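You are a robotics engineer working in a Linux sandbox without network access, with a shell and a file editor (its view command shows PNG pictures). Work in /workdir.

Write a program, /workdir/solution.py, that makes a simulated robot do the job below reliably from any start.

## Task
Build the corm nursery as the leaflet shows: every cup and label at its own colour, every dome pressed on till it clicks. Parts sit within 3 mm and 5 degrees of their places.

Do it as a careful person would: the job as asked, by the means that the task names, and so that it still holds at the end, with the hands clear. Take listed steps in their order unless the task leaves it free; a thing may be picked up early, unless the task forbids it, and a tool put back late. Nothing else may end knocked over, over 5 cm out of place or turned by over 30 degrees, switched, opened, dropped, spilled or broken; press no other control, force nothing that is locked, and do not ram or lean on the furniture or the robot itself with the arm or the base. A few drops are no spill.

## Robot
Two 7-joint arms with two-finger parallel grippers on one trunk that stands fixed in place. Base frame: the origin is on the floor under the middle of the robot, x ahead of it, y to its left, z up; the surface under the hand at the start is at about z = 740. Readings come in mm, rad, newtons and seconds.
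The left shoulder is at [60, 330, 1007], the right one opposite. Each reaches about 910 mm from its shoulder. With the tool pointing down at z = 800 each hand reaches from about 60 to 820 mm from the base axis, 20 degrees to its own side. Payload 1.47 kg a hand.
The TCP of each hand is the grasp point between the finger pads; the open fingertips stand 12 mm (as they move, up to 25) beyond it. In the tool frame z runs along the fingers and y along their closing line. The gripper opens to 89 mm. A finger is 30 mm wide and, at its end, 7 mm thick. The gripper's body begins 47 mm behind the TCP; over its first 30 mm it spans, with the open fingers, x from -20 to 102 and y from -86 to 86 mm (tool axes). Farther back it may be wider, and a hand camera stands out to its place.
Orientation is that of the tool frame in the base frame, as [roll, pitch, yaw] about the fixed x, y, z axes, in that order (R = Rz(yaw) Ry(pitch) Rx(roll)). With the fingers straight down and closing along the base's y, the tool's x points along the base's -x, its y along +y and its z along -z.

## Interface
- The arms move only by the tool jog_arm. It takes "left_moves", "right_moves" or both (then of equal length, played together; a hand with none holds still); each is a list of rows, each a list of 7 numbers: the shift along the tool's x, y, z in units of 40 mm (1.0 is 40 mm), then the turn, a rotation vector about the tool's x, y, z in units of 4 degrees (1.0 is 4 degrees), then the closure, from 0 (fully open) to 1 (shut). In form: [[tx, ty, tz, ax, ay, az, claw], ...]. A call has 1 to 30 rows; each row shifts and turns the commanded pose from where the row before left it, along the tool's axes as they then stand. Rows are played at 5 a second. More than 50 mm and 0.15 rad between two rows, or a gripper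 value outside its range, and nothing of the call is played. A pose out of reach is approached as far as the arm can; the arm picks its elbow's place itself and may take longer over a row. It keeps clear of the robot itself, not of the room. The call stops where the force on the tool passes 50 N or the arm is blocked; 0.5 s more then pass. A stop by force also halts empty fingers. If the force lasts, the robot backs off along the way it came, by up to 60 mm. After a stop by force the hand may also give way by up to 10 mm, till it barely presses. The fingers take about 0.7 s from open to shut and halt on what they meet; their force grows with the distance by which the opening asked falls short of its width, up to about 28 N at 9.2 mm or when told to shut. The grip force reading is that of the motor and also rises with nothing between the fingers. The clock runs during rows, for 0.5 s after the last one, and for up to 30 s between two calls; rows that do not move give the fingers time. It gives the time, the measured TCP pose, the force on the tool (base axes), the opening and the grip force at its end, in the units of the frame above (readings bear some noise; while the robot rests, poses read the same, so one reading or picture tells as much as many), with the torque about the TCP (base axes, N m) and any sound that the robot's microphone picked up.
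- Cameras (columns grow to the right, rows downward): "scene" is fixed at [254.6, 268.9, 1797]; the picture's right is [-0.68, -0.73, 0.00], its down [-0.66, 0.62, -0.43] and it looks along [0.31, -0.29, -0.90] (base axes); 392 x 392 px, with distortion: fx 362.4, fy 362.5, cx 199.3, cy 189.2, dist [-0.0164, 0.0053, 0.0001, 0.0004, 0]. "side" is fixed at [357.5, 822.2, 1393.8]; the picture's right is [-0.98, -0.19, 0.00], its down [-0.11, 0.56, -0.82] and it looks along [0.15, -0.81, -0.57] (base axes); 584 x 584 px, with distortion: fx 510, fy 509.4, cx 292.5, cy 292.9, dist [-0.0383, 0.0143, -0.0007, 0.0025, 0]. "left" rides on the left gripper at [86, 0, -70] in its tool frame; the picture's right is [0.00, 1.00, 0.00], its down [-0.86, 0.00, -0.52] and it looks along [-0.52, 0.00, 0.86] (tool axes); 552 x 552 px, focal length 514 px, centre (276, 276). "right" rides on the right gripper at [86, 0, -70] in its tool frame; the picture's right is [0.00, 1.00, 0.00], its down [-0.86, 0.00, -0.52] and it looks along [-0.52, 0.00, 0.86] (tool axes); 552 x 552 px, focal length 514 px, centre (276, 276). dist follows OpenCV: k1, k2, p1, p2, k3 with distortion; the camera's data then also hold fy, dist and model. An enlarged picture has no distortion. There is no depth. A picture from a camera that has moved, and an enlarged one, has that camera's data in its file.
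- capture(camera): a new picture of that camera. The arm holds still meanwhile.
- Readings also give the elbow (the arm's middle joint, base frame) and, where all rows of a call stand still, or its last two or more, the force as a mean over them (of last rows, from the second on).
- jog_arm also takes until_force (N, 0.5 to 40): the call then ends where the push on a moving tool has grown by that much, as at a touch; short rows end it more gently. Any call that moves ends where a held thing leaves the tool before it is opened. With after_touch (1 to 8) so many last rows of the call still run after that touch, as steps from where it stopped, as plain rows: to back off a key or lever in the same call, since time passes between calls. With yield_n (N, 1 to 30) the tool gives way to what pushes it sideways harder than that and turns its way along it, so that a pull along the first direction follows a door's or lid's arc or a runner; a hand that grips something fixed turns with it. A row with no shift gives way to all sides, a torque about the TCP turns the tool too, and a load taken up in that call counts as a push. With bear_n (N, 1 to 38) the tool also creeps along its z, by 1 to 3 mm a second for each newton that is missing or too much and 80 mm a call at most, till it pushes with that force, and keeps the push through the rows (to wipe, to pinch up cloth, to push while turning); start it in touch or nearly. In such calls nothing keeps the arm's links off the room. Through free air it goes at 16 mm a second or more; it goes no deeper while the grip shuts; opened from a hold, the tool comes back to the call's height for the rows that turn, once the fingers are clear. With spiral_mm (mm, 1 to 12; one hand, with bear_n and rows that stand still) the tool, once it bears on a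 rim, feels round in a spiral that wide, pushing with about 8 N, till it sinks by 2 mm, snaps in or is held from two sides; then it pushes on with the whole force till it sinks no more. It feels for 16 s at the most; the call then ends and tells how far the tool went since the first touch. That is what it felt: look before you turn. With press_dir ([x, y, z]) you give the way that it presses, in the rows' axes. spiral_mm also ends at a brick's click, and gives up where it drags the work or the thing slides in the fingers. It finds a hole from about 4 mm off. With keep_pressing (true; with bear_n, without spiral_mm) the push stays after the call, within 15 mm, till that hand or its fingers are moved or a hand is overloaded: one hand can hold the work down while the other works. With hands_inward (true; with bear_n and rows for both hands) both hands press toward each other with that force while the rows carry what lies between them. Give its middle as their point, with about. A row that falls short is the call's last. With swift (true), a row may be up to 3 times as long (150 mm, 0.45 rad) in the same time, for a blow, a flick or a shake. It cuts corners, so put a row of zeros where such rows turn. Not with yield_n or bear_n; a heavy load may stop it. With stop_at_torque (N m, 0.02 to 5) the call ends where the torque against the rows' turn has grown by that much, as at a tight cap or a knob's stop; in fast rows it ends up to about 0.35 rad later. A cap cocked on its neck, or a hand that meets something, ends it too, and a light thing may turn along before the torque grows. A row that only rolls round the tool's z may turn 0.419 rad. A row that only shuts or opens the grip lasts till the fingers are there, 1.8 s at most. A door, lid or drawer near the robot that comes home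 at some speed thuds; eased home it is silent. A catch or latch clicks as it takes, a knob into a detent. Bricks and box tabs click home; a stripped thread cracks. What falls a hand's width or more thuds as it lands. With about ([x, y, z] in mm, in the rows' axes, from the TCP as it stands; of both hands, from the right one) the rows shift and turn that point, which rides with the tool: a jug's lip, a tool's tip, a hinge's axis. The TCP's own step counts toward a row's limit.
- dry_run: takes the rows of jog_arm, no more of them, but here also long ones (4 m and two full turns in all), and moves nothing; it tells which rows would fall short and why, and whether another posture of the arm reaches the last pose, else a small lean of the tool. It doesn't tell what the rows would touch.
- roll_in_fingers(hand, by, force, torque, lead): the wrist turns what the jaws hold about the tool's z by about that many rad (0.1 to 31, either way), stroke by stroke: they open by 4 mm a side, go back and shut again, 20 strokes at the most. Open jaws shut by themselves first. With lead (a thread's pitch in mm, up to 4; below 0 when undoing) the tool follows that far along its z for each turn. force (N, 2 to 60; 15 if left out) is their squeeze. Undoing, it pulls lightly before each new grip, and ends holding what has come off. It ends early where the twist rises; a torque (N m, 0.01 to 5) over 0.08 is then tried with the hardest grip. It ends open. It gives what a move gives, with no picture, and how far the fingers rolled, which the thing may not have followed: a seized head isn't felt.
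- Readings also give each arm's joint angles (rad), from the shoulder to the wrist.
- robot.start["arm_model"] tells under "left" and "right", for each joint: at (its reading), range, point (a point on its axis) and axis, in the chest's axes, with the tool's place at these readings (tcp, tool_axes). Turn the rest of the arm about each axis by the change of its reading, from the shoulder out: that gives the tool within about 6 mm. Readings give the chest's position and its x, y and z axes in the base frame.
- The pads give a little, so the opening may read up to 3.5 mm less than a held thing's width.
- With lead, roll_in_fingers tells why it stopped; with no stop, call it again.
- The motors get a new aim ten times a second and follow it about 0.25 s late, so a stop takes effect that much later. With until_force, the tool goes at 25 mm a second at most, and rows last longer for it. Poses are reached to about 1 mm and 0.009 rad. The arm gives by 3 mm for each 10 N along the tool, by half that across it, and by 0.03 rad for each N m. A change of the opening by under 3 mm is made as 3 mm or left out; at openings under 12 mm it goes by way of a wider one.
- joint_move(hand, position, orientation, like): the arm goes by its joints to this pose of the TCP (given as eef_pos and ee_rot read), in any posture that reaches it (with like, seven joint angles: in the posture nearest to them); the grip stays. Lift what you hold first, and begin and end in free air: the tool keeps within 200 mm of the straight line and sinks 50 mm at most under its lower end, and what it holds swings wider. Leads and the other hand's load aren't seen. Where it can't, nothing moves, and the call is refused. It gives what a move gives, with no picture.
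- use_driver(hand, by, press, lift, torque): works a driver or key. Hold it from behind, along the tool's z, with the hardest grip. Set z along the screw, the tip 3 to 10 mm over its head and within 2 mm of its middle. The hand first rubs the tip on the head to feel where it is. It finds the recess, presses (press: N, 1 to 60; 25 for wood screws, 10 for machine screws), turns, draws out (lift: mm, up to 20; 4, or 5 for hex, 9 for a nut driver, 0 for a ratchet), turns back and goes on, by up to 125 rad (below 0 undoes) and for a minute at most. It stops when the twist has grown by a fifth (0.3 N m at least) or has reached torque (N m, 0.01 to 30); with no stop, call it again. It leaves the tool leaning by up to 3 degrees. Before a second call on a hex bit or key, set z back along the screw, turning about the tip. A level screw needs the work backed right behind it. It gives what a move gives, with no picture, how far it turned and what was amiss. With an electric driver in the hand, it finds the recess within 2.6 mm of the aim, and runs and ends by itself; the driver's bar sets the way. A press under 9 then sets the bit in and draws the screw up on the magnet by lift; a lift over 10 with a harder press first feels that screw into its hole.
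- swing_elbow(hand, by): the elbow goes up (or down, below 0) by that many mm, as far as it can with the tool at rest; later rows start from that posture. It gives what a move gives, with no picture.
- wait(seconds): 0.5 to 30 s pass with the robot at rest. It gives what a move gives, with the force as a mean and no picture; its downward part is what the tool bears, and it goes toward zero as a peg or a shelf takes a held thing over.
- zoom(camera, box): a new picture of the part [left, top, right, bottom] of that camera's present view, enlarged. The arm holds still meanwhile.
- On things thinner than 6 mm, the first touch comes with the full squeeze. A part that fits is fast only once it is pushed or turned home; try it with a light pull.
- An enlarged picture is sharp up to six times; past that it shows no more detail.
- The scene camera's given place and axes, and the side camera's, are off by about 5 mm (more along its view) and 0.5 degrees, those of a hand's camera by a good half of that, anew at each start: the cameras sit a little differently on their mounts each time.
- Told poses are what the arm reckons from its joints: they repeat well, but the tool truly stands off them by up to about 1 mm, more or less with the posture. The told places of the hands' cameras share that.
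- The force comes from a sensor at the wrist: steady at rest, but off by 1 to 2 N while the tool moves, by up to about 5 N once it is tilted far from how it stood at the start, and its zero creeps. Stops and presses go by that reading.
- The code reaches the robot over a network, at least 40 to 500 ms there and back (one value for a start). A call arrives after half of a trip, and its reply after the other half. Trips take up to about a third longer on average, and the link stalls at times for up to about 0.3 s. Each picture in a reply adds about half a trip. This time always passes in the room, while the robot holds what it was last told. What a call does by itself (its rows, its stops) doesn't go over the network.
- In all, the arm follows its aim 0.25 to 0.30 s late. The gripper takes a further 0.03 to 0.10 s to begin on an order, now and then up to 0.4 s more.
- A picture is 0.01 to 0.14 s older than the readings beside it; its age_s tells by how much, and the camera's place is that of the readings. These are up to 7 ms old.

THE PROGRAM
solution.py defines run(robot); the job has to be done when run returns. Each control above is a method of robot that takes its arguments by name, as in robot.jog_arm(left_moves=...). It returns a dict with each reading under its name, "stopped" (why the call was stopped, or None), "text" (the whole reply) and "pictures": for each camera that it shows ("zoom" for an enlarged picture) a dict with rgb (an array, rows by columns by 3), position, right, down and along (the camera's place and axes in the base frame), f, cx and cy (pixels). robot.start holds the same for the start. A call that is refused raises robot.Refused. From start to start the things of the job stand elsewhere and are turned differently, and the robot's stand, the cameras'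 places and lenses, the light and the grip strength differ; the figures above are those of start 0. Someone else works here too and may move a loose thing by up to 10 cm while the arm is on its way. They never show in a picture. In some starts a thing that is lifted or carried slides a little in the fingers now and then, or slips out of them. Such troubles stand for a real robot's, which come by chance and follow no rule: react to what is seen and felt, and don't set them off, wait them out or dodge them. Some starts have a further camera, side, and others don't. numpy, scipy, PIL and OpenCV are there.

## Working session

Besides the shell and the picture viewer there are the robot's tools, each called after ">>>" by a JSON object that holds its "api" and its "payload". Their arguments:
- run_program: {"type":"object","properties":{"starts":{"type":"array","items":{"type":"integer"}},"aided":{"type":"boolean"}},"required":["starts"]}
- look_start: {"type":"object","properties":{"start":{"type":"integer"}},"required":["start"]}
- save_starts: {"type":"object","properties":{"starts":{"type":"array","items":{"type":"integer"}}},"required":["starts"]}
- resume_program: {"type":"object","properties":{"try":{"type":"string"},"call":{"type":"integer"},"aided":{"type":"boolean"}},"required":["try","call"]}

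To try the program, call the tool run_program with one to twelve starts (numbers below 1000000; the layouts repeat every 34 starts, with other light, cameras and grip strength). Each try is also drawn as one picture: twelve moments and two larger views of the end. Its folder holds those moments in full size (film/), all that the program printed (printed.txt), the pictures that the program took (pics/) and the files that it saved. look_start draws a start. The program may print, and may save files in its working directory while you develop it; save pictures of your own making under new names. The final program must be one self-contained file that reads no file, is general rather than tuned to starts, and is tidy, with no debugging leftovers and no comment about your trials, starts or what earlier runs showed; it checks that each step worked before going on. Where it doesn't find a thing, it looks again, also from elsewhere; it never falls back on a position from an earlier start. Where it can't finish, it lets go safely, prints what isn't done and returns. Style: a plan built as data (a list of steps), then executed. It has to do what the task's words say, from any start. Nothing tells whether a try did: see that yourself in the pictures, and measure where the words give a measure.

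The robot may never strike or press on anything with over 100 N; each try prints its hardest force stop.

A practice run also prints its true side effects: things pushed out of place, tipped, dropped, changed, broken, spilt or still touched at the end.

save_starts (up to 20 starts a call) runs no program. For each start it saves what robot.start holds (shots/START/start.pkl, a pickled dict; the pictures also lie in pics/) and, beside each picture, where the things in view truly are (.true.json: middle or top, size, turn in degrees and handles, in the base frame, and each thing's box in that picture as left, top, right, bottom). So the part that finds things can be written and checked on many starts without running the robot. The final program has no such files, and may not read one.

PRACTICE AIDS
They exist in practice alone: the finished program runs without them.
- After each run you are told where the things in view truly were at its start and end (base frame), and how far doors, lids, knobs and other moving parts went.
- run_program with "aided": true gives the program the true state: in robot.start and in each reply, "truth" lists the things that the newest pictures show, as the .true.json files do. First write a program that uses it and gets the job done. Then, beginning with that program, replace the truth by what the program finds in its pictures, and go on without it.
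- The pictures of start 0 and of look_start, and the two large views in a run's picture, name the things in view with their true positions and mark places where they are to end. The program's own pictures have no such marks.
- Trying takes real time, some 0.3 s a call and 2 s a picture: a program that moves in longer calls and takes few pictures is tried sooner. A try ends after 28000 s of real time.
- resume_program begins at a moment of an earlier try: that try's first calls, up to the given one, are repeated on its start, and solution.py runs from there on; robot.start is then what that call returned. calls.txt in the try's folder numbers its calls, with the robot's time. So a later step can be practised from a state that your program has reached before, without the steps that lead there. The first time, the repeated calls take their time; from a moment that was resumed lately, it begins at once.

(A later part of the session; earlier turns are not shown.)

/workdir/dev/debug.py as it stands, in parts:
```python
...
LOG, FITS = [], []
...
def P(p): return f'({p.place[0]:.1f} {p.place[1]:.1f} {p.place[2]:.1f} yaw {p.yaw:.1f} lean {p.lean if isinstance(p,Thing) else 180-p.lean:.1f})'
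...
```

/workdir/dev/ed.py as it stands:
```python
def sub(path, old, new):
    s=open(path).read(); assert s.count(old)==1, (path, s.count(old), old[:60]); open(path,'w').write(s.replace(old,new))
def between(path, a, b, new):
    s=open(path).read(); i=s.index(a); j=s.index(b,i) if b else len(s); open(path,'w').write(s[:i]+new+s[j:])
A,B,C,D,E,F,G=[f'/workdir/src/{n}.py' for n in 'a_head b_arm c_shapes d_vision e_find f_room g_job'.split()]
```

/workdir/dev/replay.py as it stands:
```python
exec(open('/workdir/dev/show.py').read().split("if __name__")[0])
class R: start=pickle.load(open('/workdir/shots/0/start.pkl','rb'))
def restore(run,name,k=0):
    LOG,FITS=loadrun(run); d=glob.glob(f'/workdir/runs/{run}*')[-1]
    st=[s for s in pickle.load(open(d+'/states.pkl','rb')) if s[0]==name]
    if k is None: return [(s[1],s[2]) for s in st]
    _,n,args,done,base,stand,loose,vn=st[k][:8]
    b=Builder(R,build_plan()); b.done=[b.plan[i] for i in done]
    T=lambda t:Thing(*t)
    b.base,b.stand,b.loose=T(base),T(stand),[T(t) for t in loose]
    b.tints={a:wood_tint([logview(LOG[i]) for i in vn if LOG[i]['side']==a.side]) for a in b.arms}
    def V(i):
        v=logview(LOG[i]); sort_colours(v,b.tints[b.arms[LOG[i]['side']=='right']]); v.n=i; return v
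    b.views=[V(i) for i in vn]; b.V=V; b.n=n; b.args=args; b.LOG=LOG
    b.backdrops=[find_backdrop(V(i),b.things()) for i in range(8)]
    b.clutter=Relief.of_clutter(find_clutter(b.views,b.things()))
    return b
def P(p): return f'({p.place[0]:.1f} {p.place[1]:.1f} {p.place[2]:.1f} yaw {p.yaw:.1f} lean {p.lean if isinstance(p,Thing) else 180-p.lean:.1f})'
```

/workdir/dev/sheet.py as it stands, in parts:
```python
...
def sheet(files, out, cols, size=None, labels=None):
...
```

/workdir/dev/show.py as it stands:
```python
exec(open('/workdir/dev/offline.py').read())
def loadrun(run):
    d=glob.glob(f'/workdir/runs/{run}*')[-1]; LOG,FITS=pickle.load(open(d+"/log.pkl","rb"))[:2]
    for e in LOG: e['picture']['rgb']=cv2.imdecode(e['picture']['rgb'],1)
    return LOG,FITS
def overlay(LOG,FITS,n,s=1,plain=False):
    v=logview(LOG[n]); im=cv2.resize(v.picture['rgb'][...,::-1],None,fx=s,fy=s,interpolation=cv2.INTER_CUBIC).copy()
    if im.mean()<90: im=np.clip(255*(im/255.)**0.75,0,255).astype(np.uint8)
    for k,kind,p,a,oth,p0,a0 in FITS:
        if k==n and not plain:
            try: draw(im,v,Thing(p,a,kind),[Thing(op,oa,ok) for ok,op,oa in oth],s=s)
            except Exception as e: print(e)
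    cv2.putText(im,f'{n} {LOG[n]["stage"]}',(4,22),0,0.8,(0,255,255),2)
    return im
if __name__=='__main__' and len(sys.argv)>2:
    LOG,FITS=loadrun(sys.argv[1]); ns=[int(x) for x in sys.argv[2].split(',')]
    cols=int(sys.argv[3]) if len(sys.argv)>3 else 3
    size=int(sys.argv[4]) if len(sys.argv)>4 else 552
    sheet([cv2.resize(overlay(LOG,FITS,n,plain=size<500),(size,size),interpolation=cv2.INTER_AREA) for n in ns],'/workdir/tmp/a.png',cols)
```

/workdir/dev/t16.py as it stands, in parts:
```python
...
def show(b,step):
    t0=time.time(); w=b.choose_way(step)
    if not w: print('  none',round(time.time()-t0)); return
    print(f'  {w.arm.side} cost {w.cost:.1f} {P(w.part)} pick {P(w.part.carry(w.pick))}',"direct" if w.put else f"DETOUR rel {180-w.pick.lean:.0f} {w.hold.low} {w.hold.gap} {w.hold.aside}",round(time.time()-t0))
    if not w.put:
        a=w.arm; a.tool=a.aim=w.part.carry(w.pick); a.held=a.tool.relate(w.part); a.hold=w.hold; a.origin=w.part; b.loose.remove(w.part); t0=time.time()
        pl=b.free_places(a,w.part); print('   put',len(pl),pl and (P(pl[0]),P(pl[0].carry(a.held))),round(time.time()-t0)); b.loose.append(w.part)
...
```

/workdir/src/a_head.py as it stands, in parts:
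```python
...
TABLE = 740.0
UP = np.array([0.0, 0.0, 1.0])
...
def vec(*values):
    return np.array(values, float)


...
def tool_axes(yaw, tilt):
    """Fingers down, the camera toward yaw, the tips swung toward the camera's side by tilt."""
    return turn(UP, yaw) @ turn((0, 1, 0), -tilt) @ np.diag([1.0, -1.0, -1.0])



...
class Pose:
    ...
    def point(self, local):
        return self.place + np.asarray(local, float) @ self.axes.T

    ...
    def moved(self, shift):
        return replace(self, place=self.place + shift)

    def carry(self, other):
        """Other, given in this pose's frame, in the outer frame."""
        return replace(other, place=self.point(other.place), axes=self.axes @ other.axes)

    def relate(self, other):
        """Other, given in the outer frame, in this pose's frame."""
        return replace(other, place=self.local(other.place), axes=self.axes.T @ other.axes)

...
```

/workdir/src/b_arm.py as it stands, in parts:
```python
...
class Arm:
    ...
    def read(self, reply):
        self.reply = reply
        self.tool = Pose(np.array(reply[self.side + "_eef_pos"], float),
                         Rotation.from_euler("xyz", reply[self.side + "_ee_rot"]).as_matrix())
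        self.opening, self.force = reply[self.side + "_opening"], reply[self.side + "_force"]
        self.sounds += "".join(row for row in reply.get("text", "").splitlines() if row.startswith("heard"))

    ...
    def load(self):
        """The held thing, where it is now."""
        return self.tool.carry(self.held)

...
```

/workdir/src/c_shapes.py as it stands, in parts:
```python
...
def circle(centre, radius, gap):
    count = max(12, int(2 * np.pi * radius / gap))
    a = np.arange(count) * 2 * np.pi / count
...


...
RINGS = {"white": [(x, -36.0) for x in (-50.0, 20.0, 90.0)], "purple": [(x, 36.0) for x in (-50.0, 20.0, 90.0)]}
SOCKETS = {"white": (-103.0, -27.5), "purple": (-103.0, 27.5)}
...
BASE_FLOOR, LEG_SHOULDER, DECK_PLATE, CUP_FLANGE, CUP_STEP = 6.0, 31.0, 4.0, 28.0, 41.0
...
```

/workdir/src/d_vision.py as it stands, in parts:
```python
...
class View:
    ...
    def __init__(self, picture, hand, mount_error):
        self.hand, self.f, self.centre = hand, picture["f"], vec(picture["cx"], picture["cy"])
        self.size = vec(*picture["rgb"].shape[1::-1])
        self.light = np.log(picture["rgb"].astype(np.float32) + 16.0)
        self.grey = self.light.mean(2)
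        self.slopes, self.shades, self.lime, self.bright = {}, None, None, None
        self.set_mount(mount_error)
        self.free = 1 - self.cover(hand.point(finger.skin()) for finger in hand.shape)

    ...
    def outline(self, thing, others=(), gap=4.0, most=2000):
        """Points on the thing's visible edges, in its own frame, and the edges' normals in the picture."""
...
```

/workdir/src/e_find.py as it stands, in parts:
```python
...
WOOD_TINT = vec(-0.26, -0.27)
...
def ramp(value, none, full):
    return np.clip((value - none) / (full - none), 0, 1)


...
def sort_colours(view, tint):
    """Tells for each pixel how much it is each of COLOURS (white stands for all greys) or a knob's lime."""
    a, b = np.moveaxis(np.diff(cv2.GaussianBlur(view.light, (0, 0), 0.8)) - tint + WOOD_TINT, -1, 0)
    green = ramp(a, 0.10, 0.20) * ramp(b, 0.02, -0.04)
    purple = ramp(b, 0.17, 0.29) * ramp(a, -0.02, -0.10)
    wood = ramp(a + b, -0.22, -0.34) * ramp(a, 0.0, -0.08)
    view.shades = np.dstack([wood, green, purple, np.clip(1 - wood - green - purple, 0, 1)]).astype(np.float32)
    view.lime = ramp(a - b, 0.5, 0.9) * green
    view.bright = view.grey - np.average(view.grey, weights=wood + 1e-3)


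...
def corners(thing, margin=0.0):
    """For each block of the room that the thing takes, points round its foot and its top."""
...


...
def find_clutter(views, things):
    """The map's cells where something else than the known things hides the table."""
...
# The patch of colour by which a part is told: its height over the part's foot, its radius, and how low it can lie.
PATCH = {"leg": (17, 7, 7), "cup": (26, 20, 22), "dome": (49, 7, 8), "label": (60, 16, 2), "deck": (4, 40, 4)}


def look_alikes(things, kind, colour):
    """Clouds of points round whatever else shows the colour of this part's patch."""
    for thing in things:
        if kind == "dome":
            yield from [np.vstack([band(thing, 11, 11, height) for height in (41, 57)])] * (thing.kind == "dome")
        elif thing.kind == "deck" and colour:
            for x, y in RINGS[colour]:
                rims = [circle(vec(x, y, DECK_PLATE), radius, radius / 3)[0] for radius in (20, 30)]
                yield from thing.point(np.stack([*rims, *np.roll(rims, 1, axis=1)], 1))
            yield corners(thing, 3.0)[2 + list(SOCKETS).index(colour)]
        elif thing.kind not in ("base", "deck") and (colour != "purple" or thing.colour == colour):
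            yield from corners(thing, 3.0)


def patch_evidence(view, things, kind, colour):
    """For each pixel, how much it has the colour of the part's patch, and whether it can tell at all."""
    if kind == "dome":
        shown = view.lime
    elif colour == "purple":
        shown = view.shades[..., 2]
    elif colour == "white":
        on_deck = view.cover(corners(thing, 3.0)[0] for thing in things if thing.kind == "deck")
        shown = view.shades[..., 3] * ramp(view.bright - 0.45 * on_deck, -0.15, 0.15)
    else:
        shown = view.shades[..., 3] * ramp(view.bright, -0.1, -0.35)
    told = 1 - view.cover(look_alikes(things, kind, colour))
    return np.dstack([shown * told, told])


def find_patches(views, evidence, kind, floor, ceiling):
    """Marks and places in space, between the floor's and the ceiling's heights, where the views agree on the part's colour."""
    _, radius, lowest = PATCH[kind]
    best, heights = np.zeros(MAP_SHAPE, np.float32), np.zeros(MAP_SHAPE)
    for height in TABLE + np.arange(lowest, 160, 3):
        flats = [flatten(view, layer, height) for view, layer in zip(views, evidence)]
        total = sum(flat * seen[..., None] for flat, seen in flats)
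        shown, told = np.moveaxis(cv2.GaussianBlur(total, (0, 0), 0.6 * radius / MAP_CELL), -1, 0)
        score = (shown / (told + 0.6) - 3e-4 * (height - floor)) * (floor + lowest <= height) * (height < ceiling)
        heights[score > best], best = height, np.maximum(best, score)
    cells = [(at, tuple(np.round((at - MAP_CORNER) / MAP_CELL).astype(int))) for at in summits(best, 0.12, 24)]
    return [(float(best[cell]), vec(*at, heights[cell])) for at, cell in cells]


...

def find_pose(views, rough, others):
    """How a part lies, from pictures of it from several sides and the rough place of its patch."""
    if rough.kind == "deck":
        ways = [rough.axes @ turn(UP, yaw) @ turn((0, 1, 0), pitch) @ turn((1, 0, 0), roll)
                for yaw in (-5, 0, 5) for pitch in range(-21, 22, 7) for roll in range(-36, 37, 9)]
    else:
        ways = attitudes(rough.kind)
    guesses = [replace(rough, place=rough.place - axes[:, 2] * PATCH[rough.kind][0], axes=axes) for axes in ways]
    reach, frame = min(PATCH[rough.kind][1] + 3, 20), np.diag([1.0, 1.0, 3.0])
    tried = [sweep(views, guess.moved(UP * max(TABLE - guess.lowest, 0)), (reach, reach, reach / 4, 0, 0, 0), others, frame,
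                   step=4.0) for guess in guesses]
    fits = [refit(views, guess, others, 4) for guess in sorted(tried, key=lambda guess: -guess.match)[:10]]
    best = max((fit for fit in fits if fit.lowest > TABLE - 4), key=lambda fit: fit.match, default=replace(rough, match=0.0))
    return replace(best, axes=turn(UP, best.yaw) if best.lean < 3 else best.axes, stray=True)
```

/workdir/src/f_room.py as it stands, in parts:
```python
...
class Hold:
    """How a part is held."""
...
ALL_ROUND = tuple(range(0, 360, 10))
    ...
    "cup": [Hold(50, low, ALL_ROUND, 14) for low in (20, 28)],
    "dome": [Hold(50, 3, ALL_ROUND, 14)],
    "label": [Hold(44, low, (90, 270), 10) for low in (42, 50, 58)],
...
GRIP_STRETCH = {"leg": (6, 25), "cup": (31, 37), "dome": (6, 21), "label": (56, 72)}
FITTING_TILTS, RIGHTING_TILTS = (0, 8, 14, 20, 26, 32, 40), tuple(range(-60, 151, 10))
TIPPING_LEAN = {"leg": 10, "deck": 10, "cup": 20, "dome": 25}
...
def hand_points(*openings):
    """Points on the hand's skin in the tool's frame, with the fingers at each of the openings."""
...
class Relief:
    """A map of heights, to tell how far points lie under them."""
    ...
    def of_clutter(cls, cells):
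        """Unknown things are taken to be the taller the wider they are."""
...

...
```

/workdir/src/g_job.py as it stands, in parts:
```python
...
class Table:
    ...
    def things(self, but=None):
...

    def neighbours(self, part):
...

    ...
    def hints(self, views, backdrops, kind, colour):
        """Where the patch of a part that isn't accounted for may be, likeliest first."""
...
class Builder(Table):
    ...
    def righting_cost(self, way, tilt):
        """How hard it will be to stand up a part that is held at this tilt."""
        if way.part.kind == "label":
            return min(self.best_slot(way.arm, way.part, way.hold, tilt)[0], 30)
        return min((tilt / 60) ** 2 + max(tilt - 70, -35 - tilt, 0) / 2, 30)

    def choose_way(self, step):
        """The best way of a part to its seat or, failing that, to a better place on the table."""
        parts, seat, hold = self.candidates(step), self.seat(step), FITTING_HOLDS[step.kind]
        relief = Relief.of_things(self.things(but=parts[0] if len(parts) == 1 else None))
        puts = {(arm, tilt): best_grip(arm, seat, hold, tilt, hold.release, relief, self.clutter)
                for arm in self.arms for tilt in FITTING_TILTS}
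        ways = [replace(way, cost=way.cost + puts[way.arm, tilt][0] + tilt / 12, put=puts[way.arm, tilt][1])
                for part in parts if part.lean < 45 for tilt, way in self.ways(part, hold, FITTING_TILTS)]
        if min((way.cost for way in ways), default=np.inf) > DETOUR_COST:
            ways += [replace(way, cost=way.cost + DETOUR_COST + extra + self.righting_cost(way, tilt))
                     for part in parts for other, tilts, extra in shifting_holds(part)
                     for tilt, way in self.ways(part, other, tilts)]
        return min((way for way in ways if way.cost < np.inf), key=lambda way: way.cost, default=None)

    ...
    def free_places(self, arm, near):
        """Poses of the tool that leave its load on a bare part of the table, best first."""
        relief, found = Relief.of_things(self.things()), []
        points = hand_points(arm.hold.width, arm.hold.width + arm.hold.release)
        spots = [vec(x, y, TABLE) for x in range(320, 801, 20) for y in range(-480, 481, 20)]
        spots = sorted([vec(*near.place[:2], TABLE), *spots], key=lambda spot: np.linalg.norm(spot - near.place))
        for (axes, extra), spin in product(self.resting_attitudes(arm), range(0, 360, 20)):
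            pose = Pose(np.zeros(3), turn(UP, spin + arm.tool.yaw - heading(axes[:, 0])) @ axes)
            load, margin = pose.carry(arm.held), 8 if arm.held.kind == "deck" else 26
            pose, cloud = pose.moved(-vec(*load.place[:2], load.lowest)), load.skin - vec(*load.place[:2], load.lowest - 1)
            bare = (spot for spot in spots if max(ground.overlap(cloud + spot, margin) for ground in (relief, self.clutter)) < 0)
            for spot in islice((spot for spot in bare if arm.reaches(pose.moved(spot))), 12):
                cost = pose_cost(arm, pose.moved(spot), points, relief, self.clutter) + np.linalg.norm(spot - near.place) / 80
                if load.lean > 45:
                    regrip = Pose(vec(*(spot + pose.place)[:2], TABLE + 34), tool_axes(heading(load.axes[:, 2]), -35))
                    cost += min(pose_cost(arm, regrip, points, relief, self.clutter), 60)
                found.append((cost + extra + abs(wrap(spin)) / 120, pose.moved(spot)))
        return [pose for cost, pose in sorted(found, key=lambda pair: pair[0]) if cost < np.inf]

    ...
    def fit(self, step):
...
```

```bash
cd /workdir && n=$(grep -n "DROP dome" runs/020_start53/dbg.txt | head -1 | cut -d: -f1); tail -n +$n runs/020_start53/dbg.txt | grep -v "^    t[0-9]* 3r\|^  look.*1[01][0-9][0-9]\.[0-9] yaw\|fit v[0-9]*+ \(cup\|deck\)" | cut -c1-190 | head -64; echo ======; n=$(grep -n "DROP dome" runs/020_start54/dbg.txt | sed -n 2p | cut -d: -f1); tail -n +$n runs/020_start54/dbg.txt | grep -v "^    t[0-9]* 3r\|^  look.*1[01][0-9][0-9]\.[0-9] yaw\|fit v[0-9]*+ \(cup\|deck\)" | cut -c1-190 | head -36
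```

```text
DROP dome at (651.9 -111.6 843.7 yaw 1.3 lean 0.0)
!! put: test drop
empty_hands 
scan 
take_stock 
base 453,110 0.92; stand 470,442 0.82; dome 509,-102 0.65; dome 599,-178 0.64; dome 449,-245 0.63; dome 763,-176 0.59; dome 597,-61 0.49; labelw 440,456 0.65; labelp 495,432 0.75
inspect 
  look 80 left (404.3 138.2 998.7 yaw -29.5 lean 36.0) q[0.2 -0.7 0.4 2.8 0.5 0.4 -0.4]
  look 82 left (526.5 68.5 988.6 yaw -29.2 lean 0.1) q[-0.5 0.5 1.2 1.7 -0.5 1.3 0.3]
search ['dome']
   hints [(506, 426, 772, 0.25), (512, 40, 766, 0.19), (442, 440, 772, 0.16)]
  look 83 left (509.0 420.3 902.9 yaw -62.7 lean 11.9) q[-1.7 0.8 1.6 2.2 -0.7 1.1 -0.8]
  look 84 left (478.3 419.7 899.9 yaw 12.1 lean 27.1) q[-2.5 0.4 2.1 2.7 -0.9 0.4 0.7]
posture left [-2.5 0.7 2.4 2.5 -0.8 0.8 0.6] -> [-0.1 -0.1 -0.1 2.0 -0.2 1.2 1.5] True None
  look 85 left (506.5 431.3 903.2 yaw 87.0 lean 12.1) q[-0.1 0.0 -0.1 2.2 -0.3 0.9 1.6]
  look 86 left (537.7 432.5 899.0 yaw 12.4 lean 0.2) q[-0.2 0.1 -0.1 2.1 0.0 0.9 -0.0]
   hints [(450, 450, 772, 0.4), (504, 426, 766, 0.24)]
   pose from [504. 426. 766.] 6s
    fit v83+ dome (499.4 436.6 811.9 yaw 84.3 lean 169.9) d [-4.6 10.6 45.9] r [128.1 116.  -11.4] m 0.23
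  look 87 left (509.6 34.4 898.1 yaw -107.6 lean 12.0) q[0.2 0.3 0.4 1.9 0.1 0.9 -1.4]
  look 88 left (488.6 55.1 894.7 yaw -32.6 lean 27.2) q[0.3 0.0 0.3 2.5 -0.0 0.2 0.0]
  look 89 left (516.8 43.8 897.3 yaw 42.1 lean 12.2) q[0.4 0.3 0.2 1.9 -0.3 0.9 1.6]
  look 90 left (539.3 22.5 892.9 yaw -32.4 lean 0.0) q[0.2 0.4 0.4 1.7 -0.2 1.0 0.1]
   hints [(418, 42, 763, 0.22), (524, 40, 760, 0.2), (492, 40, 766, 0.2)]
   pose from [524.  40. 760.] 6s
    fit v87+ dome (526.3 89.0 779.1 yaw 89.2 lean 109.7) d [ 2.3 49.  19.1] r [ 84.2  83.1 -59.3] m 0.40
  look 91 left (445.0 435.4 902.4 yaw -59.1 lean 12.1) q[-0.3 -0.2 -0.0 2.4 0.3 0.9 -1.6]
  look 92 left (421.8 433.9 901.1 yaw 16.5 lean 23.8) q[-0.6 -0.5 0.3 2.8 0.4 0.4 -0.3]
  look 93 left (442.0 446.1 903.2 yaw 90.8 lean 12.3) q[-1.3 -0.4 1.1 2.4 0.1 0.8 1.2]
  look 94 left (473.4 449.6 899.0 yaw 16.3 lean 0.2) q[-1.1 -0.1 0.8 2.3 0.1 0.9 -0.0]
   hints [(450, 450, 772, 0.23), (482, 448, 796, 0.22)]
   pose from [450. 450. 772.] 6s
    fit v91+ dome (460.4 449.4 815.0 yaw -17.5 lean 156.7) d [10.4 -0.6 43. ] r [-170.9   26.3   35.3] m 0.20
  look 95 left (406.0 34.4 903.7 yaw -115.1 lean 12.1) q[-0.3 0.0 0.9 2.2 0.3 0.9 -1.6]
  look 96 left (385.5 58.1 900.1 yaw -39.7 lean 27.2) q[-0.3 -0.5 1.1 2.7 1.0 0.4 -0.7]
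  look 97 left (412.2 43.2 903.6 yaw 35.2 lean 12.2) q[-0.9 -0.9 1.5 2.2 0.8 1.1 0.8]
  look 98 left (433.7 19.0 899.2 yaw -39.6 lean 0.1) q[-1.2 -0.5 1.8 2.1 0.6 1.1 -0.4]
   hints [(408, 42, 763, 0.23), (340, 42, 754, 0.15), (484, 38, 772, 0.12)]
   pose from [408.  42. 763.] 7s
    fit v95+ dome (413.3 90.0 778.9 yaw 88.6 lean 108.8) d [ 5.3 48.  15.9] r [ 84.1  82.1 -60.2] m 0.32
!! search: a dome wasn't found
empty_hands 
scan 
take_stock 
base 453,110 0.93; stand 471,442 0.87; dome 509,-102 0.63; dome 449,-245 0.61; dome 763,-176 0.61; dome 599,-178 0.59; dome 594,-60 0.49; labelw 440,456 0.66; labelp 495,432 0.78
inspect 
  look 108 left (403.6 137.5 998.9 yaw -29.2 lean 36.0) q[0.2 -0.7 0.4 2.8 0.5 0.5 -0.4]
  look 110 left (527.0 69.0 989.4 yaw -28.9 lean 0.1) q[-0.5 0.5 1.2 1.7 -0.5 1.3 0.3]
search ['dome']
   hints [(504, 40, 766, 0.22), (406, 40, 772, 0.13), (334, 42, 766, 0.13)]
  look 111 left (502.3 34.9 896.5 yaw -108.2 lean 11.8) q[-0.6 0.9 1.4 1.9 -0.7 1.1 -0.8]
  look 112 left (480.6 55.1 893.9 yaw -33.1 lean 27.1) q[-1.0 0.2 1.5 2.4 -0.7 0.3 0.5]
  look 113 left (507.6 44.1 896.8 yaw 41.7 lean 12.0) q[-0.2 0.4 0.9 1.9 -0.6 1.0 1.8]
  look 114 left (531.5 22.0 892.3 yaw -33.2 lean 0.2) q[-0.3 0.7 1.1 1.7 -0.7 1.2 0.4]
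   hints [(418, 42, 763, 0.23), (488, 40, 766, 0.21), (306, 46, 748, 0.14)]
   pose from [488.  40. 766.] 5s
    fit v111+ dome (502.4 91.8 771.2 yaw 89.1 lean 110.0) d [14.4 51.8  5.2] r [ 84.5  83.2 -59.2] m 0.65
choose_way ['dome on white cup 1']
  NO WAY
drag 
empty_hands 
scan 
take_stock 
base 453,110 0.92; stand 470,442 0.82; dome 449,-244 0.70; dome 598,-178 0.64; dome 509,-101 0.64; dome 763,-176 0.58; dome 597,-61 0.48; labelw 440,456 0.61; labelp 495,432 0.58
======
DROP dome at (555.1 -160.7 841.9 yaw 3.1 lean 0.1)
!! put: test drop
empty_hands 
scan 
take_stock 
base 534,-6 0.88; stand 486,380 0.84; dome 516,-317 0.59; dome 701,-208 0.51; dome 525,-207 0.49; dome 612,-208 0.48; labelw 457,374 0.94; labelp 515,386 0.65
inspect 
  look 104 right (487.7 -38.8 999.0 yaw 34.2 lean 35.9) q[0.8 -0.2 -0.2 2.4 -0.1 0.3 0.1]
  look 106 right (604.3 41.2 989.1 yaw 34.2 lean 0.1) q[0.9 0.8 -0.6 0.9 0.4 1.5 -0.2]
    fit v103+ dome (502.6 45.6 794.6 yaw -93.9 lean 0.2) d [0.  0.  0.6] r [-0.1 -0.1 -0. ] m 0.57
search ['dome']
   hints [(482, 368, 796, 0.25)]
  look 107 left (484.0 362.9 927.4 yaw -70.1 lean 11.9) q[-0.3 -0.1 0.2 2.3 0.3 0.9 -1.6]
  look 108 left (454.0 365.5 924.2 yaw 5.0 lean 27.1) q[-0.5 -0.5 0.4 2.8 0.5 0.4 -0.4]
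  look 109 left (482.8 374.3 926.7 yaw 80.0 lean 12.0) q[-1.3 -0.4 1.2 2.3 0.2 0.9 1.2]
  look 110 left (515.2 370.9 923.1 yaw 5.4 lean 0.1) q[-1.1 0.0 1.0 2.2 -0.0 1.0 0.0]
   hints [(466, 370, 766, 0.24)]
   pose from [466. 370. 766.] 4s
    fit v107+ dome (514.9 386.6 777.4 yaw 13.3 lean 95.0) d [48.9 16.6 11.4] r [ 125.7   14.6 -115.1] m 0.26
!! search: a dome wasn't found
empty_hands 
scan 
take_stock 
base 534,-6 0.88; stand 486,380 0.85; dome 516,-317 0.58; dome 700,-208 0.57; dome 612,-209 0.51; dome 526,-206 0.46; labelw 457,374 0.91; labelp 514,387 0.64
inspect 
  look 120 right (487.7 -38.3 998.2 yaw 34.5 lean 36.1) q[0.8 -0.2 -0.2 2.4 -0.1 0.3 0.1]
  look 122 right (603.7 41.2 989.3 yaw 34.4 lean 0.1) q[0.9 0.8 -0.6 0.9 0.4 1.5 -0.2]
    fit v119+ dome (502.5 45.4 794.1 yaw -94.0 lean 0.2) d [-0.2 -0.   0.1] r [-0.2 -0.1  0. ] m 0.63
search ['dome']
   hints [(484, 368, 802, 0.26)]
  look 123 left (485.9 362.1 933.4 yaw -69.8 lean 12.3) q[-0.3 -0.1 0.1 2.3 0.3 1.0 -1.6]
  look 124 left (449.0 364.6 928.6 yaw 5.2 lean 29.8) q[-0.4 -0.5 0.4 2.8 0.6 0.3 -0.4]
  look 125 left (485.1 374.2 933.7 yaw 80.0 lean 11.8) q[-1.4 -0.5 1.3 2.3 0.3 1.0 1.1]
  look 126 left (517.2 371.3 929.3 yaw 5.4 lean 0.2) q[-1.2 0.0 1.1 2.1 -0.0 1.0 0.0]
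   hints [(466, 370, 763, 0.22)]
   pose from [466. 370. 763.] 6s
```

```bash
cd /workdir && python3 dev/show.py 020_start53 73,74,76,77,80,111 3 450; cp tmp/a.png tmp/b.png; python3 dev/show.py 020_start54 97,98,99,100,102,104 3 450
```

```text
(no output)
```

View /workdir/tmp/b.png

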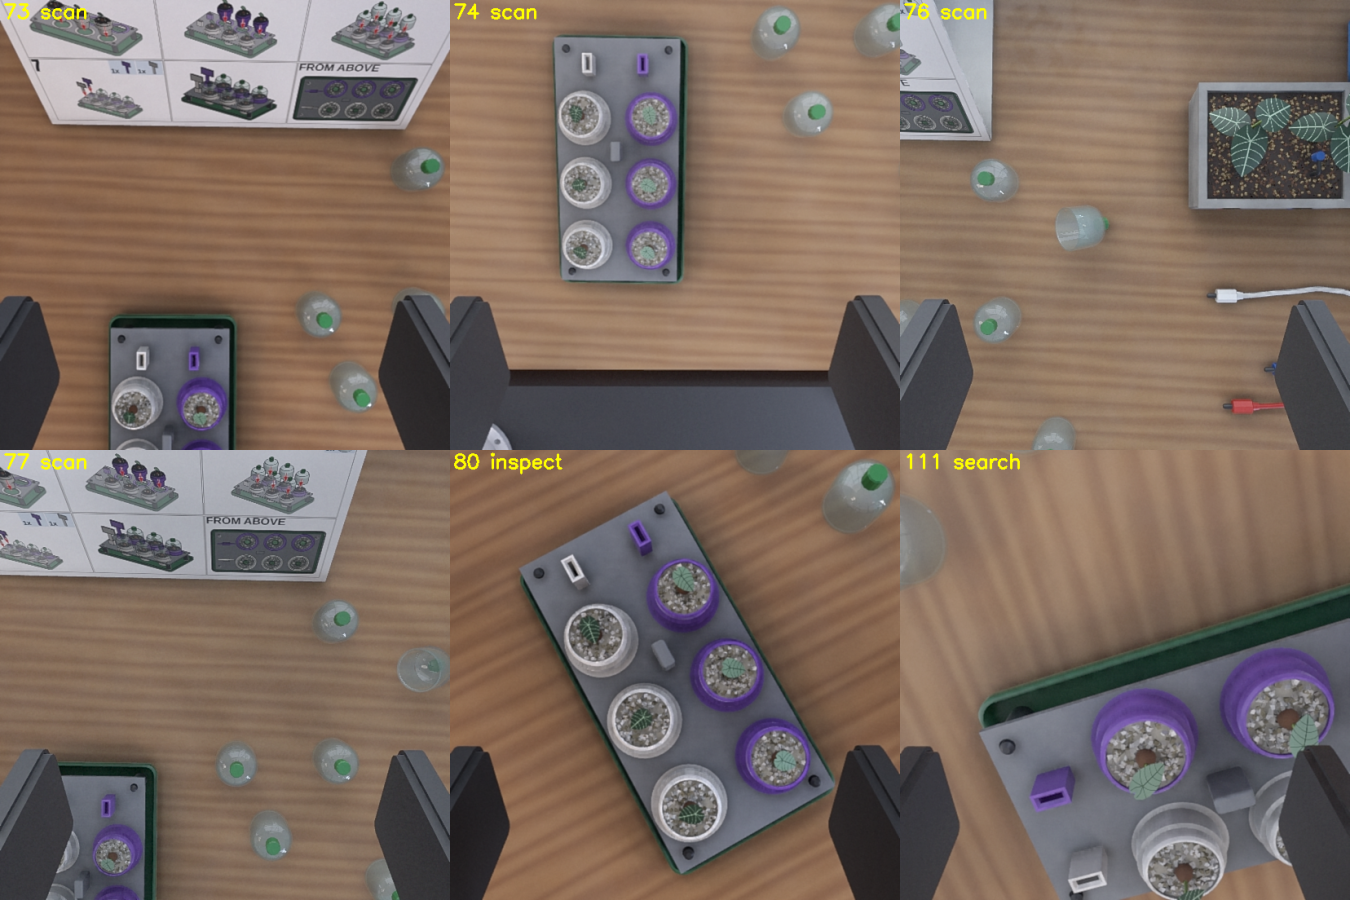

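View /workdir/tmp/a.png

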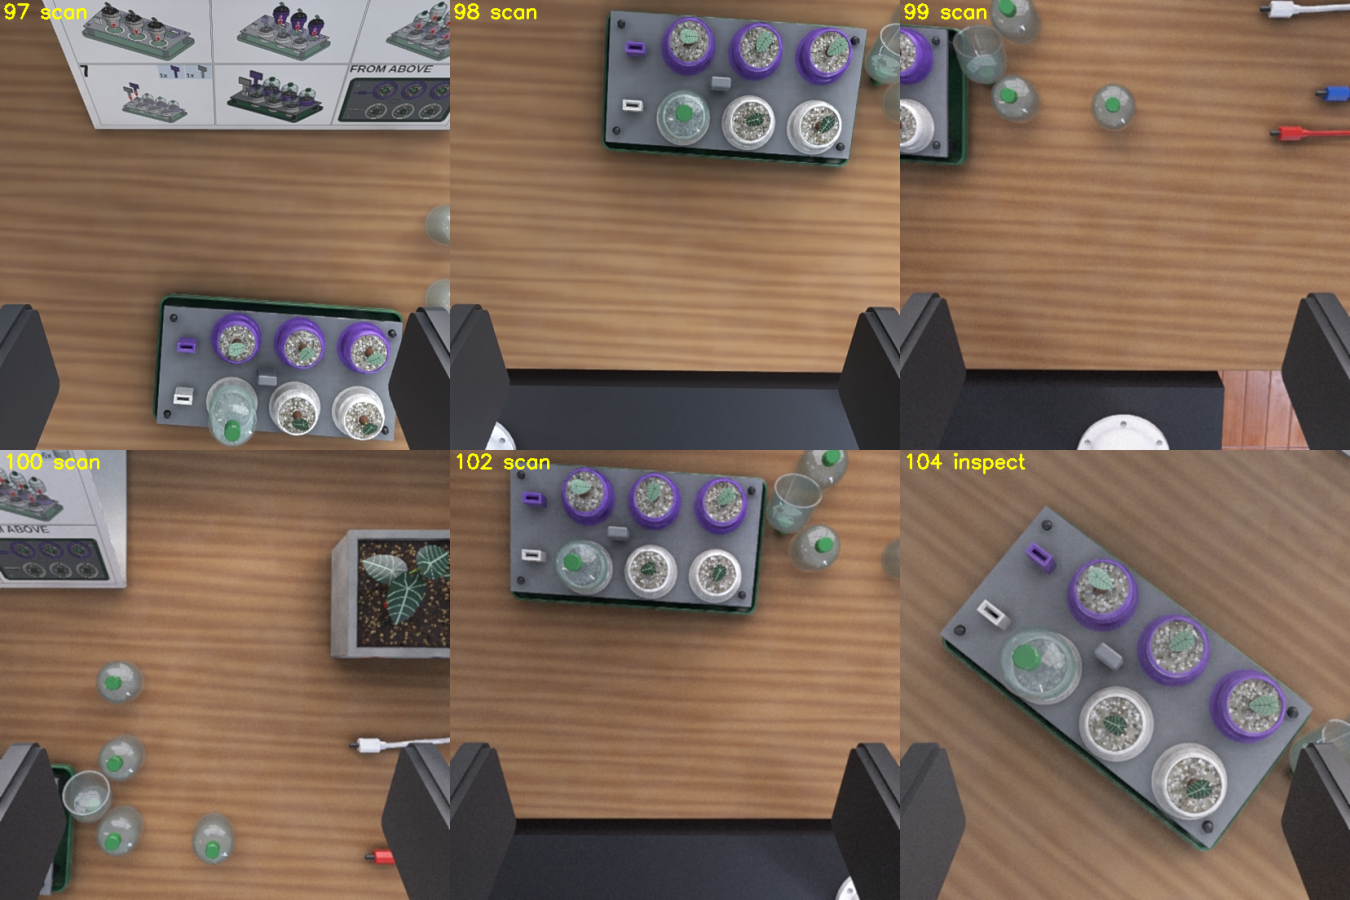

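```bash
cd /workdir && for d in runs/0*; do n=$(grep -c "^put" $d/dbg.txt 2>/dev/null); s=$(grep -h "left the tool\|slipped" $d/printed.txt | cut -d: -f1 | tr '\n' ';'); echo "$(basename $d) puts=$n $s"; done
```

```text
003_start8 puts= 
004_start8 puts= 
005_start8 puts= 
006_start8 puts= 
007_start8 puts= 
008_start8 puts= 
009_start8 puts= 
010_start34 puts= 
010_start36 puts= 
011_start39 puts= 
011_start40 puts= 
011_start59 puts= 
011_start61 puts= 
012_start61 puts= 
013_start35 puts= 
013_start50 puts= 
013_start58 puts= 
013_start60 puts= 
013_start61 puts= 
013_start63 puts= 
014_start8 puts=6 
015_start41 puts=19 
015_start42 puts=16 
015_start8 puts=13 
016_start43 puts=4 
016_start44 puts=5 leg 1;leg 2;
016_start45 puts=5 
016_start46 puts=19 
016_start47 puts=5 
016_start48 puts=11 purple cup 2;
017_start43 puts=19 
017_start44 puts=4 leg 4 on its peg;
017_start45 puts=4 
018_start44 puts=3 
018_start45 puts=3 
018_start49 puts=6 
019_start44 puts=15 leg 2 on its peg;
019_start45 puts=22 
019_start49 puts=6 leg 4 on its peg;
019_start51 puts=13 deck on the legs;purple cup 3 in its ring;
020_start52 puts=23 leg 2 on its peg;
020_start53 puts=13 
020_start54 puts=14 
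020_start55 puts=5 leg 4 on its peg;
```

```bash
cd /workdir && grep -l "left the tool" runs/0*/*.txt | cut -d/ -f2 | sort -u | tr '\n' ' '; echo; for d in runs/00[5-9]* runs/01[0-5]*; do echo "$(basename $d): $(grep -v "^ " $d/printed.txt | grep -i "left the\|slip\|not done\|built" | cut -c1-90 | head -3 | tr '\n' '|')"; done
```

```text
016_start44 016_start48 017_start44 019_start44 019_start49 019_start51 020_start52 020_start55 
005_start8: 
006_start8: 
007_start8: 
008_start8: 
009_start8: 
010_start34: 
010_start36: 
011_start39: 
011_start40: 
011_start59: 
011_start61: 
012_start61: 
013_start35: 
013_start50: 
013_start58: 
013_start60: 
013_start61: 
013_start63: 
014_start8: 
015_start41: 
015_start42: 
015_start8: 
```

```bash
cd /workdir && for d in runs/00[5-9]* runs/01[0-9]* runs/02*; do echo "$(basename $d): calls $(wc -l < $d/calls.txt) $(cat $d/*.txt | grep -c 'left the tool')"; done | tr '\n' ';'; echo; head -c 600 runs/013_start35/printed.txt; grep -B8 "left the tool" runs/020_start52/dbg.txt | cut -c1-200 | head -24
```

```text
005_start8: calls 35 0;006_start8: calls 29 0;007_start8: calls 46 0;008_start8: calls 54 0;009_start8: calls 58 0;010_start34: calls 20 0;010_start36: calls 20 0;011_start39: calls 38 0;011_start40: calls 38 0;011_start59: calls 38 0;011_start61: calls 38 0;012_start61: calls 44 0;013_start35: calls 54 0;013_start50: calls 54 0;013_start58: calls 54 0;013_start60: calls 54 0;013_start61: calls 54 0;013_start63: calls 54 0;014_start8: calls 138 0;015_start41: calls 431 0;015_start42: calls 355 0;015_start8: calls 291 0;016_start43: calls 163 0;016_start44: calls 204 6;016_start45: calls 140 0;016_start46: calls 395 0;016_start47: calls 163 0;016_start48: calls 303 3;017_start43: calls 372 0;017_start44: calls 141 3;017_start45: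 calls 164 0;018_start44: calls 238 0;018_start45: calls 395 0;018_start49: calls 465 0;019_start44: calls 774 3;019_start45: calls 678 0;019_start49: calls 194 3;019_start51: calls 561 3;020_start52: calls 838 3;020_start53: calls 824 0;020_start54: calls 859 0;020_start55: calls 267 3;
[772.  46. 740.] -87.99999999999999 0.8431357741355896
  right cost 4.8 (405.8 -134.7 740.0 yaw 0.0 lean 0.0) pick (403.7 -133.9 779.8 yaw -20.0 lean 8.0) direct
pick 
  look 34 right (403.3 -134.2 826.0 yaw -19.7 lean 8.0) q[0.1 -0.0 0.5 2.6 -0.2 0.5 1.0]
    fit v34 leg (405.6 -134.0 740.0 yaw -0.0 lean 0.0) d [ 0.3  0.1 -0. ] r [ 0.  0. -0.] m 0.85
    t311 3r  (403.7 -132.9 825.4 yaw -20.0 lean 8.0) off [0.2 0.4 0.1] F [-0.5, 0.1, 0.4] op 33.7 
    t313 10r unti5.0 (404.2 -133.2 779.6 yaw -20.0 lean 7.9) off [ 0.6 -0.1 -0.3] F [-0.4, 0.2, 0.5] op 33.7 
    t315 3r  (404.4 -133.1 779.8 yaw -20.0 lean 8.0) off [ 0.8  0.  -0.1] F [-0.5, 0.1, 0.6] op 15.5 
put 
    t318 17r  (263.3 16.4 838.1 yaw 7.6 lean 8.3) off [ 13.2 -14.5  24.3] F [-0.5, -0.1, 0.4] op 0.0 ['stopped in row 12 (right hand): the held thing left the tool; the commanded pose is now the measu
!! put: the right arm was stopped: stopped in row 12 (right hand): the held thing left the tool; the commanded pose is now the measured one
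```

```bash
cd /workdir && cat > dev/t21.py <<'EOF'
exec(open('/workdir/dev/replay.py').read())
ims=[]
for run,ns in (('020_start53',(76,77,80)),('020_start54',(99,102,104))):
    b=restore(run,'search',0)
    for n in ns:
        v=b.V(n); t=b.tints[b.arms[b.LOG[n]['side']=='right']]
        a,bb=np.moveaxis(np.diff(cv2.GaussianBlur(v.light,(0,0),1.5))-t+WOOD_TINT,-1,0)
        im=cv2.applyColorMap(np.clip((a+0.15)/0.35*255,0,255).astype(np.uint8),cv2.COLORMAP_TURBO)
        ims.append(cv2.resize(im,(450,450)))
sheet(ims,'/workdir/tmp/a.png',3)
EOF
python3 dev/t21.py
```

```text
(no output)
```

View /workdir/tmp/a.png

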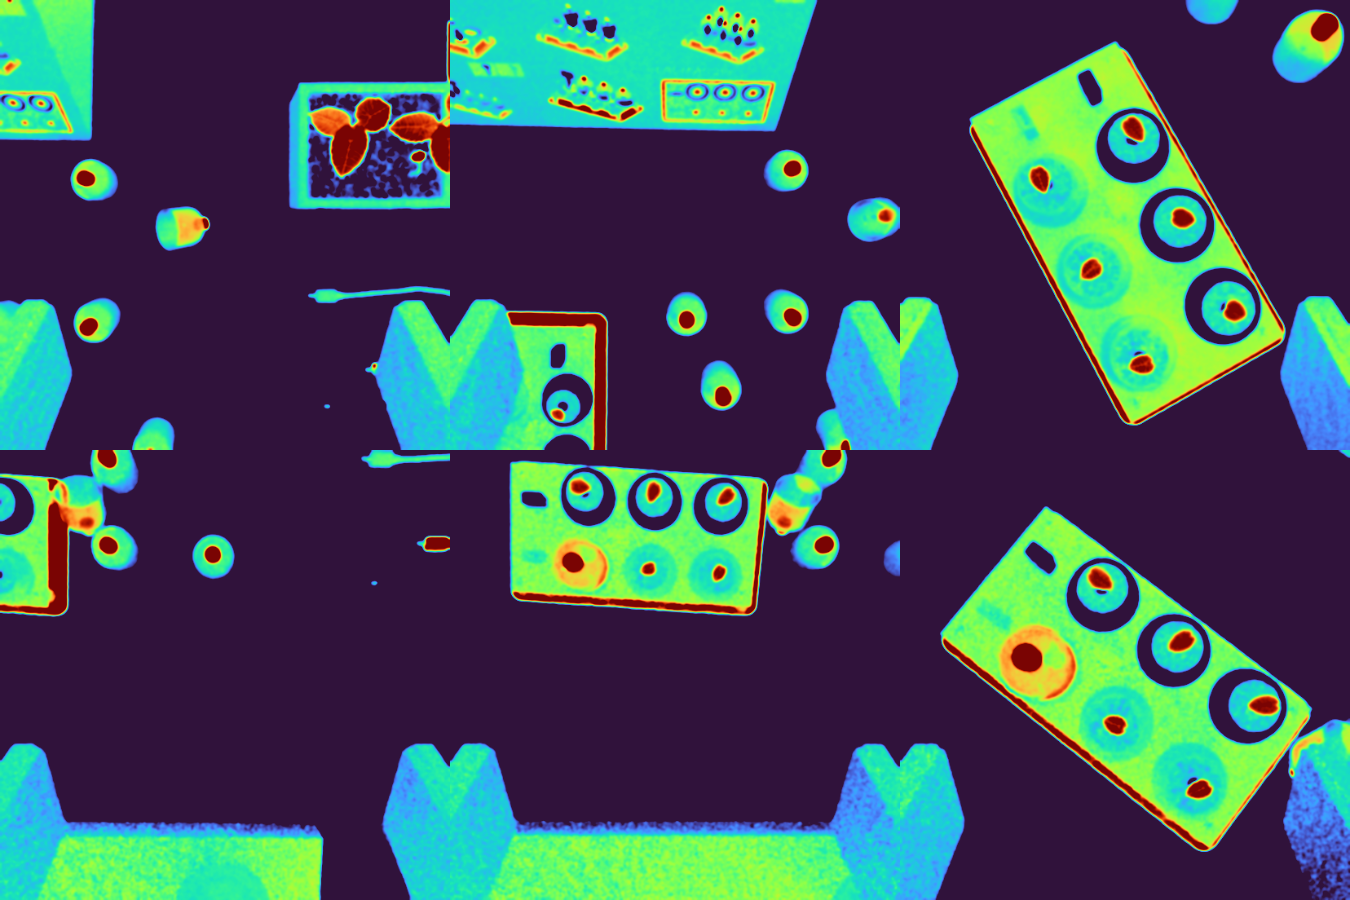

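```bash
cd /workdir && cat > tmp/e.py <<'EOF'
exec(open('/workdir/dev/ed.py').read())
sub(D,'self.slopes, self.shades, self.lime, self.bright = {}, None, None, None','self.slopes, self.shades, self.greenness, self.bright = {}, None, None, None')
sub(E,'''(white stands for all greys) or a knob's lime."""''','''(white stands for all greys), how green and how bright."""''')
sub(E,'''    view.lime = ramp(a - b, 0.5, 0.9) * green
    view.bright = view.grey''','''    view.greenness, view.bright = a, view.grey''')
sub(E,'"dome": (49, 7, 8)','"dome": (24, 20, 20)')
between(E,'def look_alikes','def find_patches','''def look_alikes(things, kind, colour):
    """Clouds of points round whatever else shows the colour of this part's patch."""
    for thing in things:
        if thing.kind == "deck" and colour:
            for x, y in RINGS[colour]:
                rims = [circle(vec(x, y, DECK_PLATE), radius, radius / 3)[0] for radius in (20, 30)]
                yield from thing.point(np.stack([*rims, *np.roll(rims, 1, axis=1)], 1))
            yield corners(thing, 3.0)[2 + list(SOCKETS).index(colour)]
        elif thing.kind not in ("base", "deck") and (colour != "purple" or thing.colour == colour):
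            yield from corners(thing, 3.0) * (kind != "dome" or thing.kind not in ("leg", "cup"))


def patch_evidence(view, things, kind, colour):
    """For each pixel, how much it has the colour of the part's patch, and whether it can tell at all."""
    def cover(*kinds):
        return view.cover(points for thing in things if thing.kind in kinds for points in corners(thing, 3.0))

    told = 1 - view.cover(look_alikes(things, kind, colour))
    if kind == "dome":
        nursery, plate = cover("deck", "cup"), cover("deck") > cover("cup", "dome")
        tinge = ramp(view.greenness - np.median(view.greenness[plate]), 0.025, 0.06) if plate.any() else 0.0
        shown = np.where(nursery, tinge, 1 - view.shades[..., 0])
        told *= 1 - cover("base") * view.shades[..., 1]
    elif colour == "purple":
        shown = view.shades[..., 2]
    elif colour == "white":
        shown = view.shades[..., 3] * ramp(view.bright - 0.45 * cover("deck"), -0.15, 0.15)
    else:
        shown = view.shades[..., 3] * ramp(view.bright, -0.1, -0.35)
    return np.dstack([shown * told, told])


''')
sub(E,'''    best = max((fit for fit in fits if fit.lowest > TABLE - 4), key=lambda fit: fit.match, default=replace(rough, match=0.0))
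''','''    fits = [fit for fit in fits if fit.lowest > TABLE - 4 and exposure(views, fit, others) > 0.45]
    best = max(fits, key=lambda fit: fit.match, default=replace(rough, match=0.0))
''')
sub(E,'def find_pose(views, rough, others):','''def exposure(views, thing, others):
    """The share of the thing's edges that the others leave in view."""
    shown, whole = (sum(len(view.outline(thing, hiding)[0]) for view in views) for hiding in (others, ()))
    return shown / max(whole, 1)


def find_pose(views, rough, others):''')
sub(F,'"dome": [Hold(50, 3, ALL_ROUND, 14)],','"dome": [Hold(50, low, ALL_ROUND, 14) for low in (-4, 3, 12)],')
sub(F,'tuple(range(-60, 151, 10))','tuple(range(-60, 181, 10))')
between(G,'        return min((tilt / 60) ** 2 + max(tilt - 70','\n    def choose_way','''        most = TIPPING_LEAN[way.part.kind]
        tool = Pose(np.zeros(3), tool_axes(0, tilt - np.clip(tilt, -most, most)))
        foot = tool.carry(way.part.carry(way.pick).relate(way.part)).lowest
        grounded = tool.point(hand_points(way.hold.width))[:, 2].min() < foot + 1.0
        return 30.0 if grounded or tool.lean < 112 else (tilt / 60) ** 2
''')
sub(G,'''            pose, cloud = pose.moved(-vec(*load.place[:2], load.lowest)), load.skin - vec(*load.place[:2], load.lowest - 1)
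''','''            foot = vec(*load.place[:2], max(min(load.lowest, pose.point(points)[:, 2].min() - 1.2), load.lowest - 4.0))
            pose, cloud = pose.moved(-foot), load.skin - foot + UP
''')
EOF
python3 tmp/e.py; cat > dev/t22.py <<'EOF'
exec(open('/workdir/dev/t16.py').read().split("if __name__")[0])
for run,ks,vs in (('020_start53',(0,1),(76,77)),('020_start54',(0,1),(99,100,102,103,105))):
    for k in ks:
        b=restore(run,'search',k); H=b.hints(b.views,b.backdrops,*b.args)
        print(run,k,b.args,[(h.place.round().tolist(),round(h.match,2)) for h in H[:4]])
        if k==0:
            t0=time.time(); views=[b.V(i) for i in vs]; f=find_pose(views,H[0],b.neighbours(H[0])); print('  ',P(f),round(f.match,2),round(time.time()-t0))
            b.loose.append(f); b.clutter=Relief.of_clutter(find_clutter(b.views,b.things())); t0=time.time()
            show(b,next(s for s in b.plan if s not in b.done)); print(time.time()-t0)
EOF
cat dev/t16.py; python3 dev/t22.py
```

```text
exec(open('/workdir/dev/replay.py').read())
def show(b,step):
    t0=time.time(); w=b.choose_way(step)
    if not w: print('  none',round(time.time()-t0)); return
    print(f'  {w.arm.side} cost {w.cost:.1f} {P(w.part)} pick {P(w.part.carry(w.pick))}',"direct" if w.put else f"DETOUR rel {180-w.pick.lean:.0f} {w.hold.low} {w.hold.gap} {w.hold.aside}",round(time.time()-t0))
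    if not w.put:
        a=w.arm; a.tool=a.aim=w.part.carry(w.pick); a.held=a.tool.relate(w.part); a.hold=w.hold; a.origin=w.part; b.loose.remove(w.part); t0=time.time()
        pl=b.free_places(a,w.part); print('   put',len(pl),pl and (P(pl[0]),P(pl[0].carry(a.held))),round(time.time()-t0)); b.loose.append(w.part)
if __name__=='__main__':
  for run,cl in (('017_start44',(37,41)),('018_start45',(31,35)),('018_start49',(48,52))):
    b=restore(run,'search'); H=b.hints(b.views,b.backdrops,*b.args); views=[b.V(i) for i in range(*cl)]
    N=[h for h in b.hints(views,[1-v.free for v in views],*b.args) if apart(h,H[0])<40]
    f=find_pose(views,(N or H)[0],b.neighbours(H[0])); print(run,P(f),f.match)
    b.loose.append(f); b.clutter=Relief.of_clutter(find_clutter(b.views,b.things()))
    step=next(s for s in b.plan if s not in b.done); show(b,step)
    if run=='017_start44':
        for yaw in range(0,360,45):
            for at in ((330,-230),(700,-180)):
                b.loose[-1]=replace(f,place=vec(*at,748),axes=turn(UP,yaw)@turn((0,1,0),90)); show(b,step)
  b=restore('018_start44','choose_way',3); show(b,next(s for s in b.plan if s not in b.done))
020_start53 0 ['cup', 'white'] [([494.0, 144.0, 804.0], 0.15)]
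   (494.0 144.0 804.0 yaw 0.0 lean 0.0) 0.0 1
  left cost 0.3 (494.0 144.0 804.0 yaw 0.0 lean 0.0) pick (494.0 144.0 856.1 yaw 0.0 lean 0.0) direct 0
0.37668514251708984
020_start53 1 ['dome', None] [([706.0, -280.0, 760.0], 0.71), ([534.0, -522.0, 760.0], 0.3), ([492.0, 170.0, 805.0], 0.15), ([578.0, 176.0, 805.0], 0.13)]
020_start54 0 ['dome', None] [([496.0, 110.0, 766.0], 0.61), ([590.0, 102.0, 766.0], 0.6), ([480.0, -116.0, 769.0], 0.59), ([572.0, -124.0, 766.0], 0.56)]
   (471.6 106.6 774.3 yaw 176.2 lean 95.2) 0.36 4
  right cost 1.3 (724.6 -41.6 740.0 yaw -89.3 lean 0.0) pick (722.2 -26.6 774.8 yaw 0.7 lean 8.0) direct 0
0.0816185474395752
020_start54 1 ['dome', None] [([742.0, -362.0, 760.0], 0.54), ([532.0, -570.0, 760.0], 0.3), ([624.0, -504.0, 760.0], 0.28), ([176.0, -508.0, 760.0], 0.22)]
```

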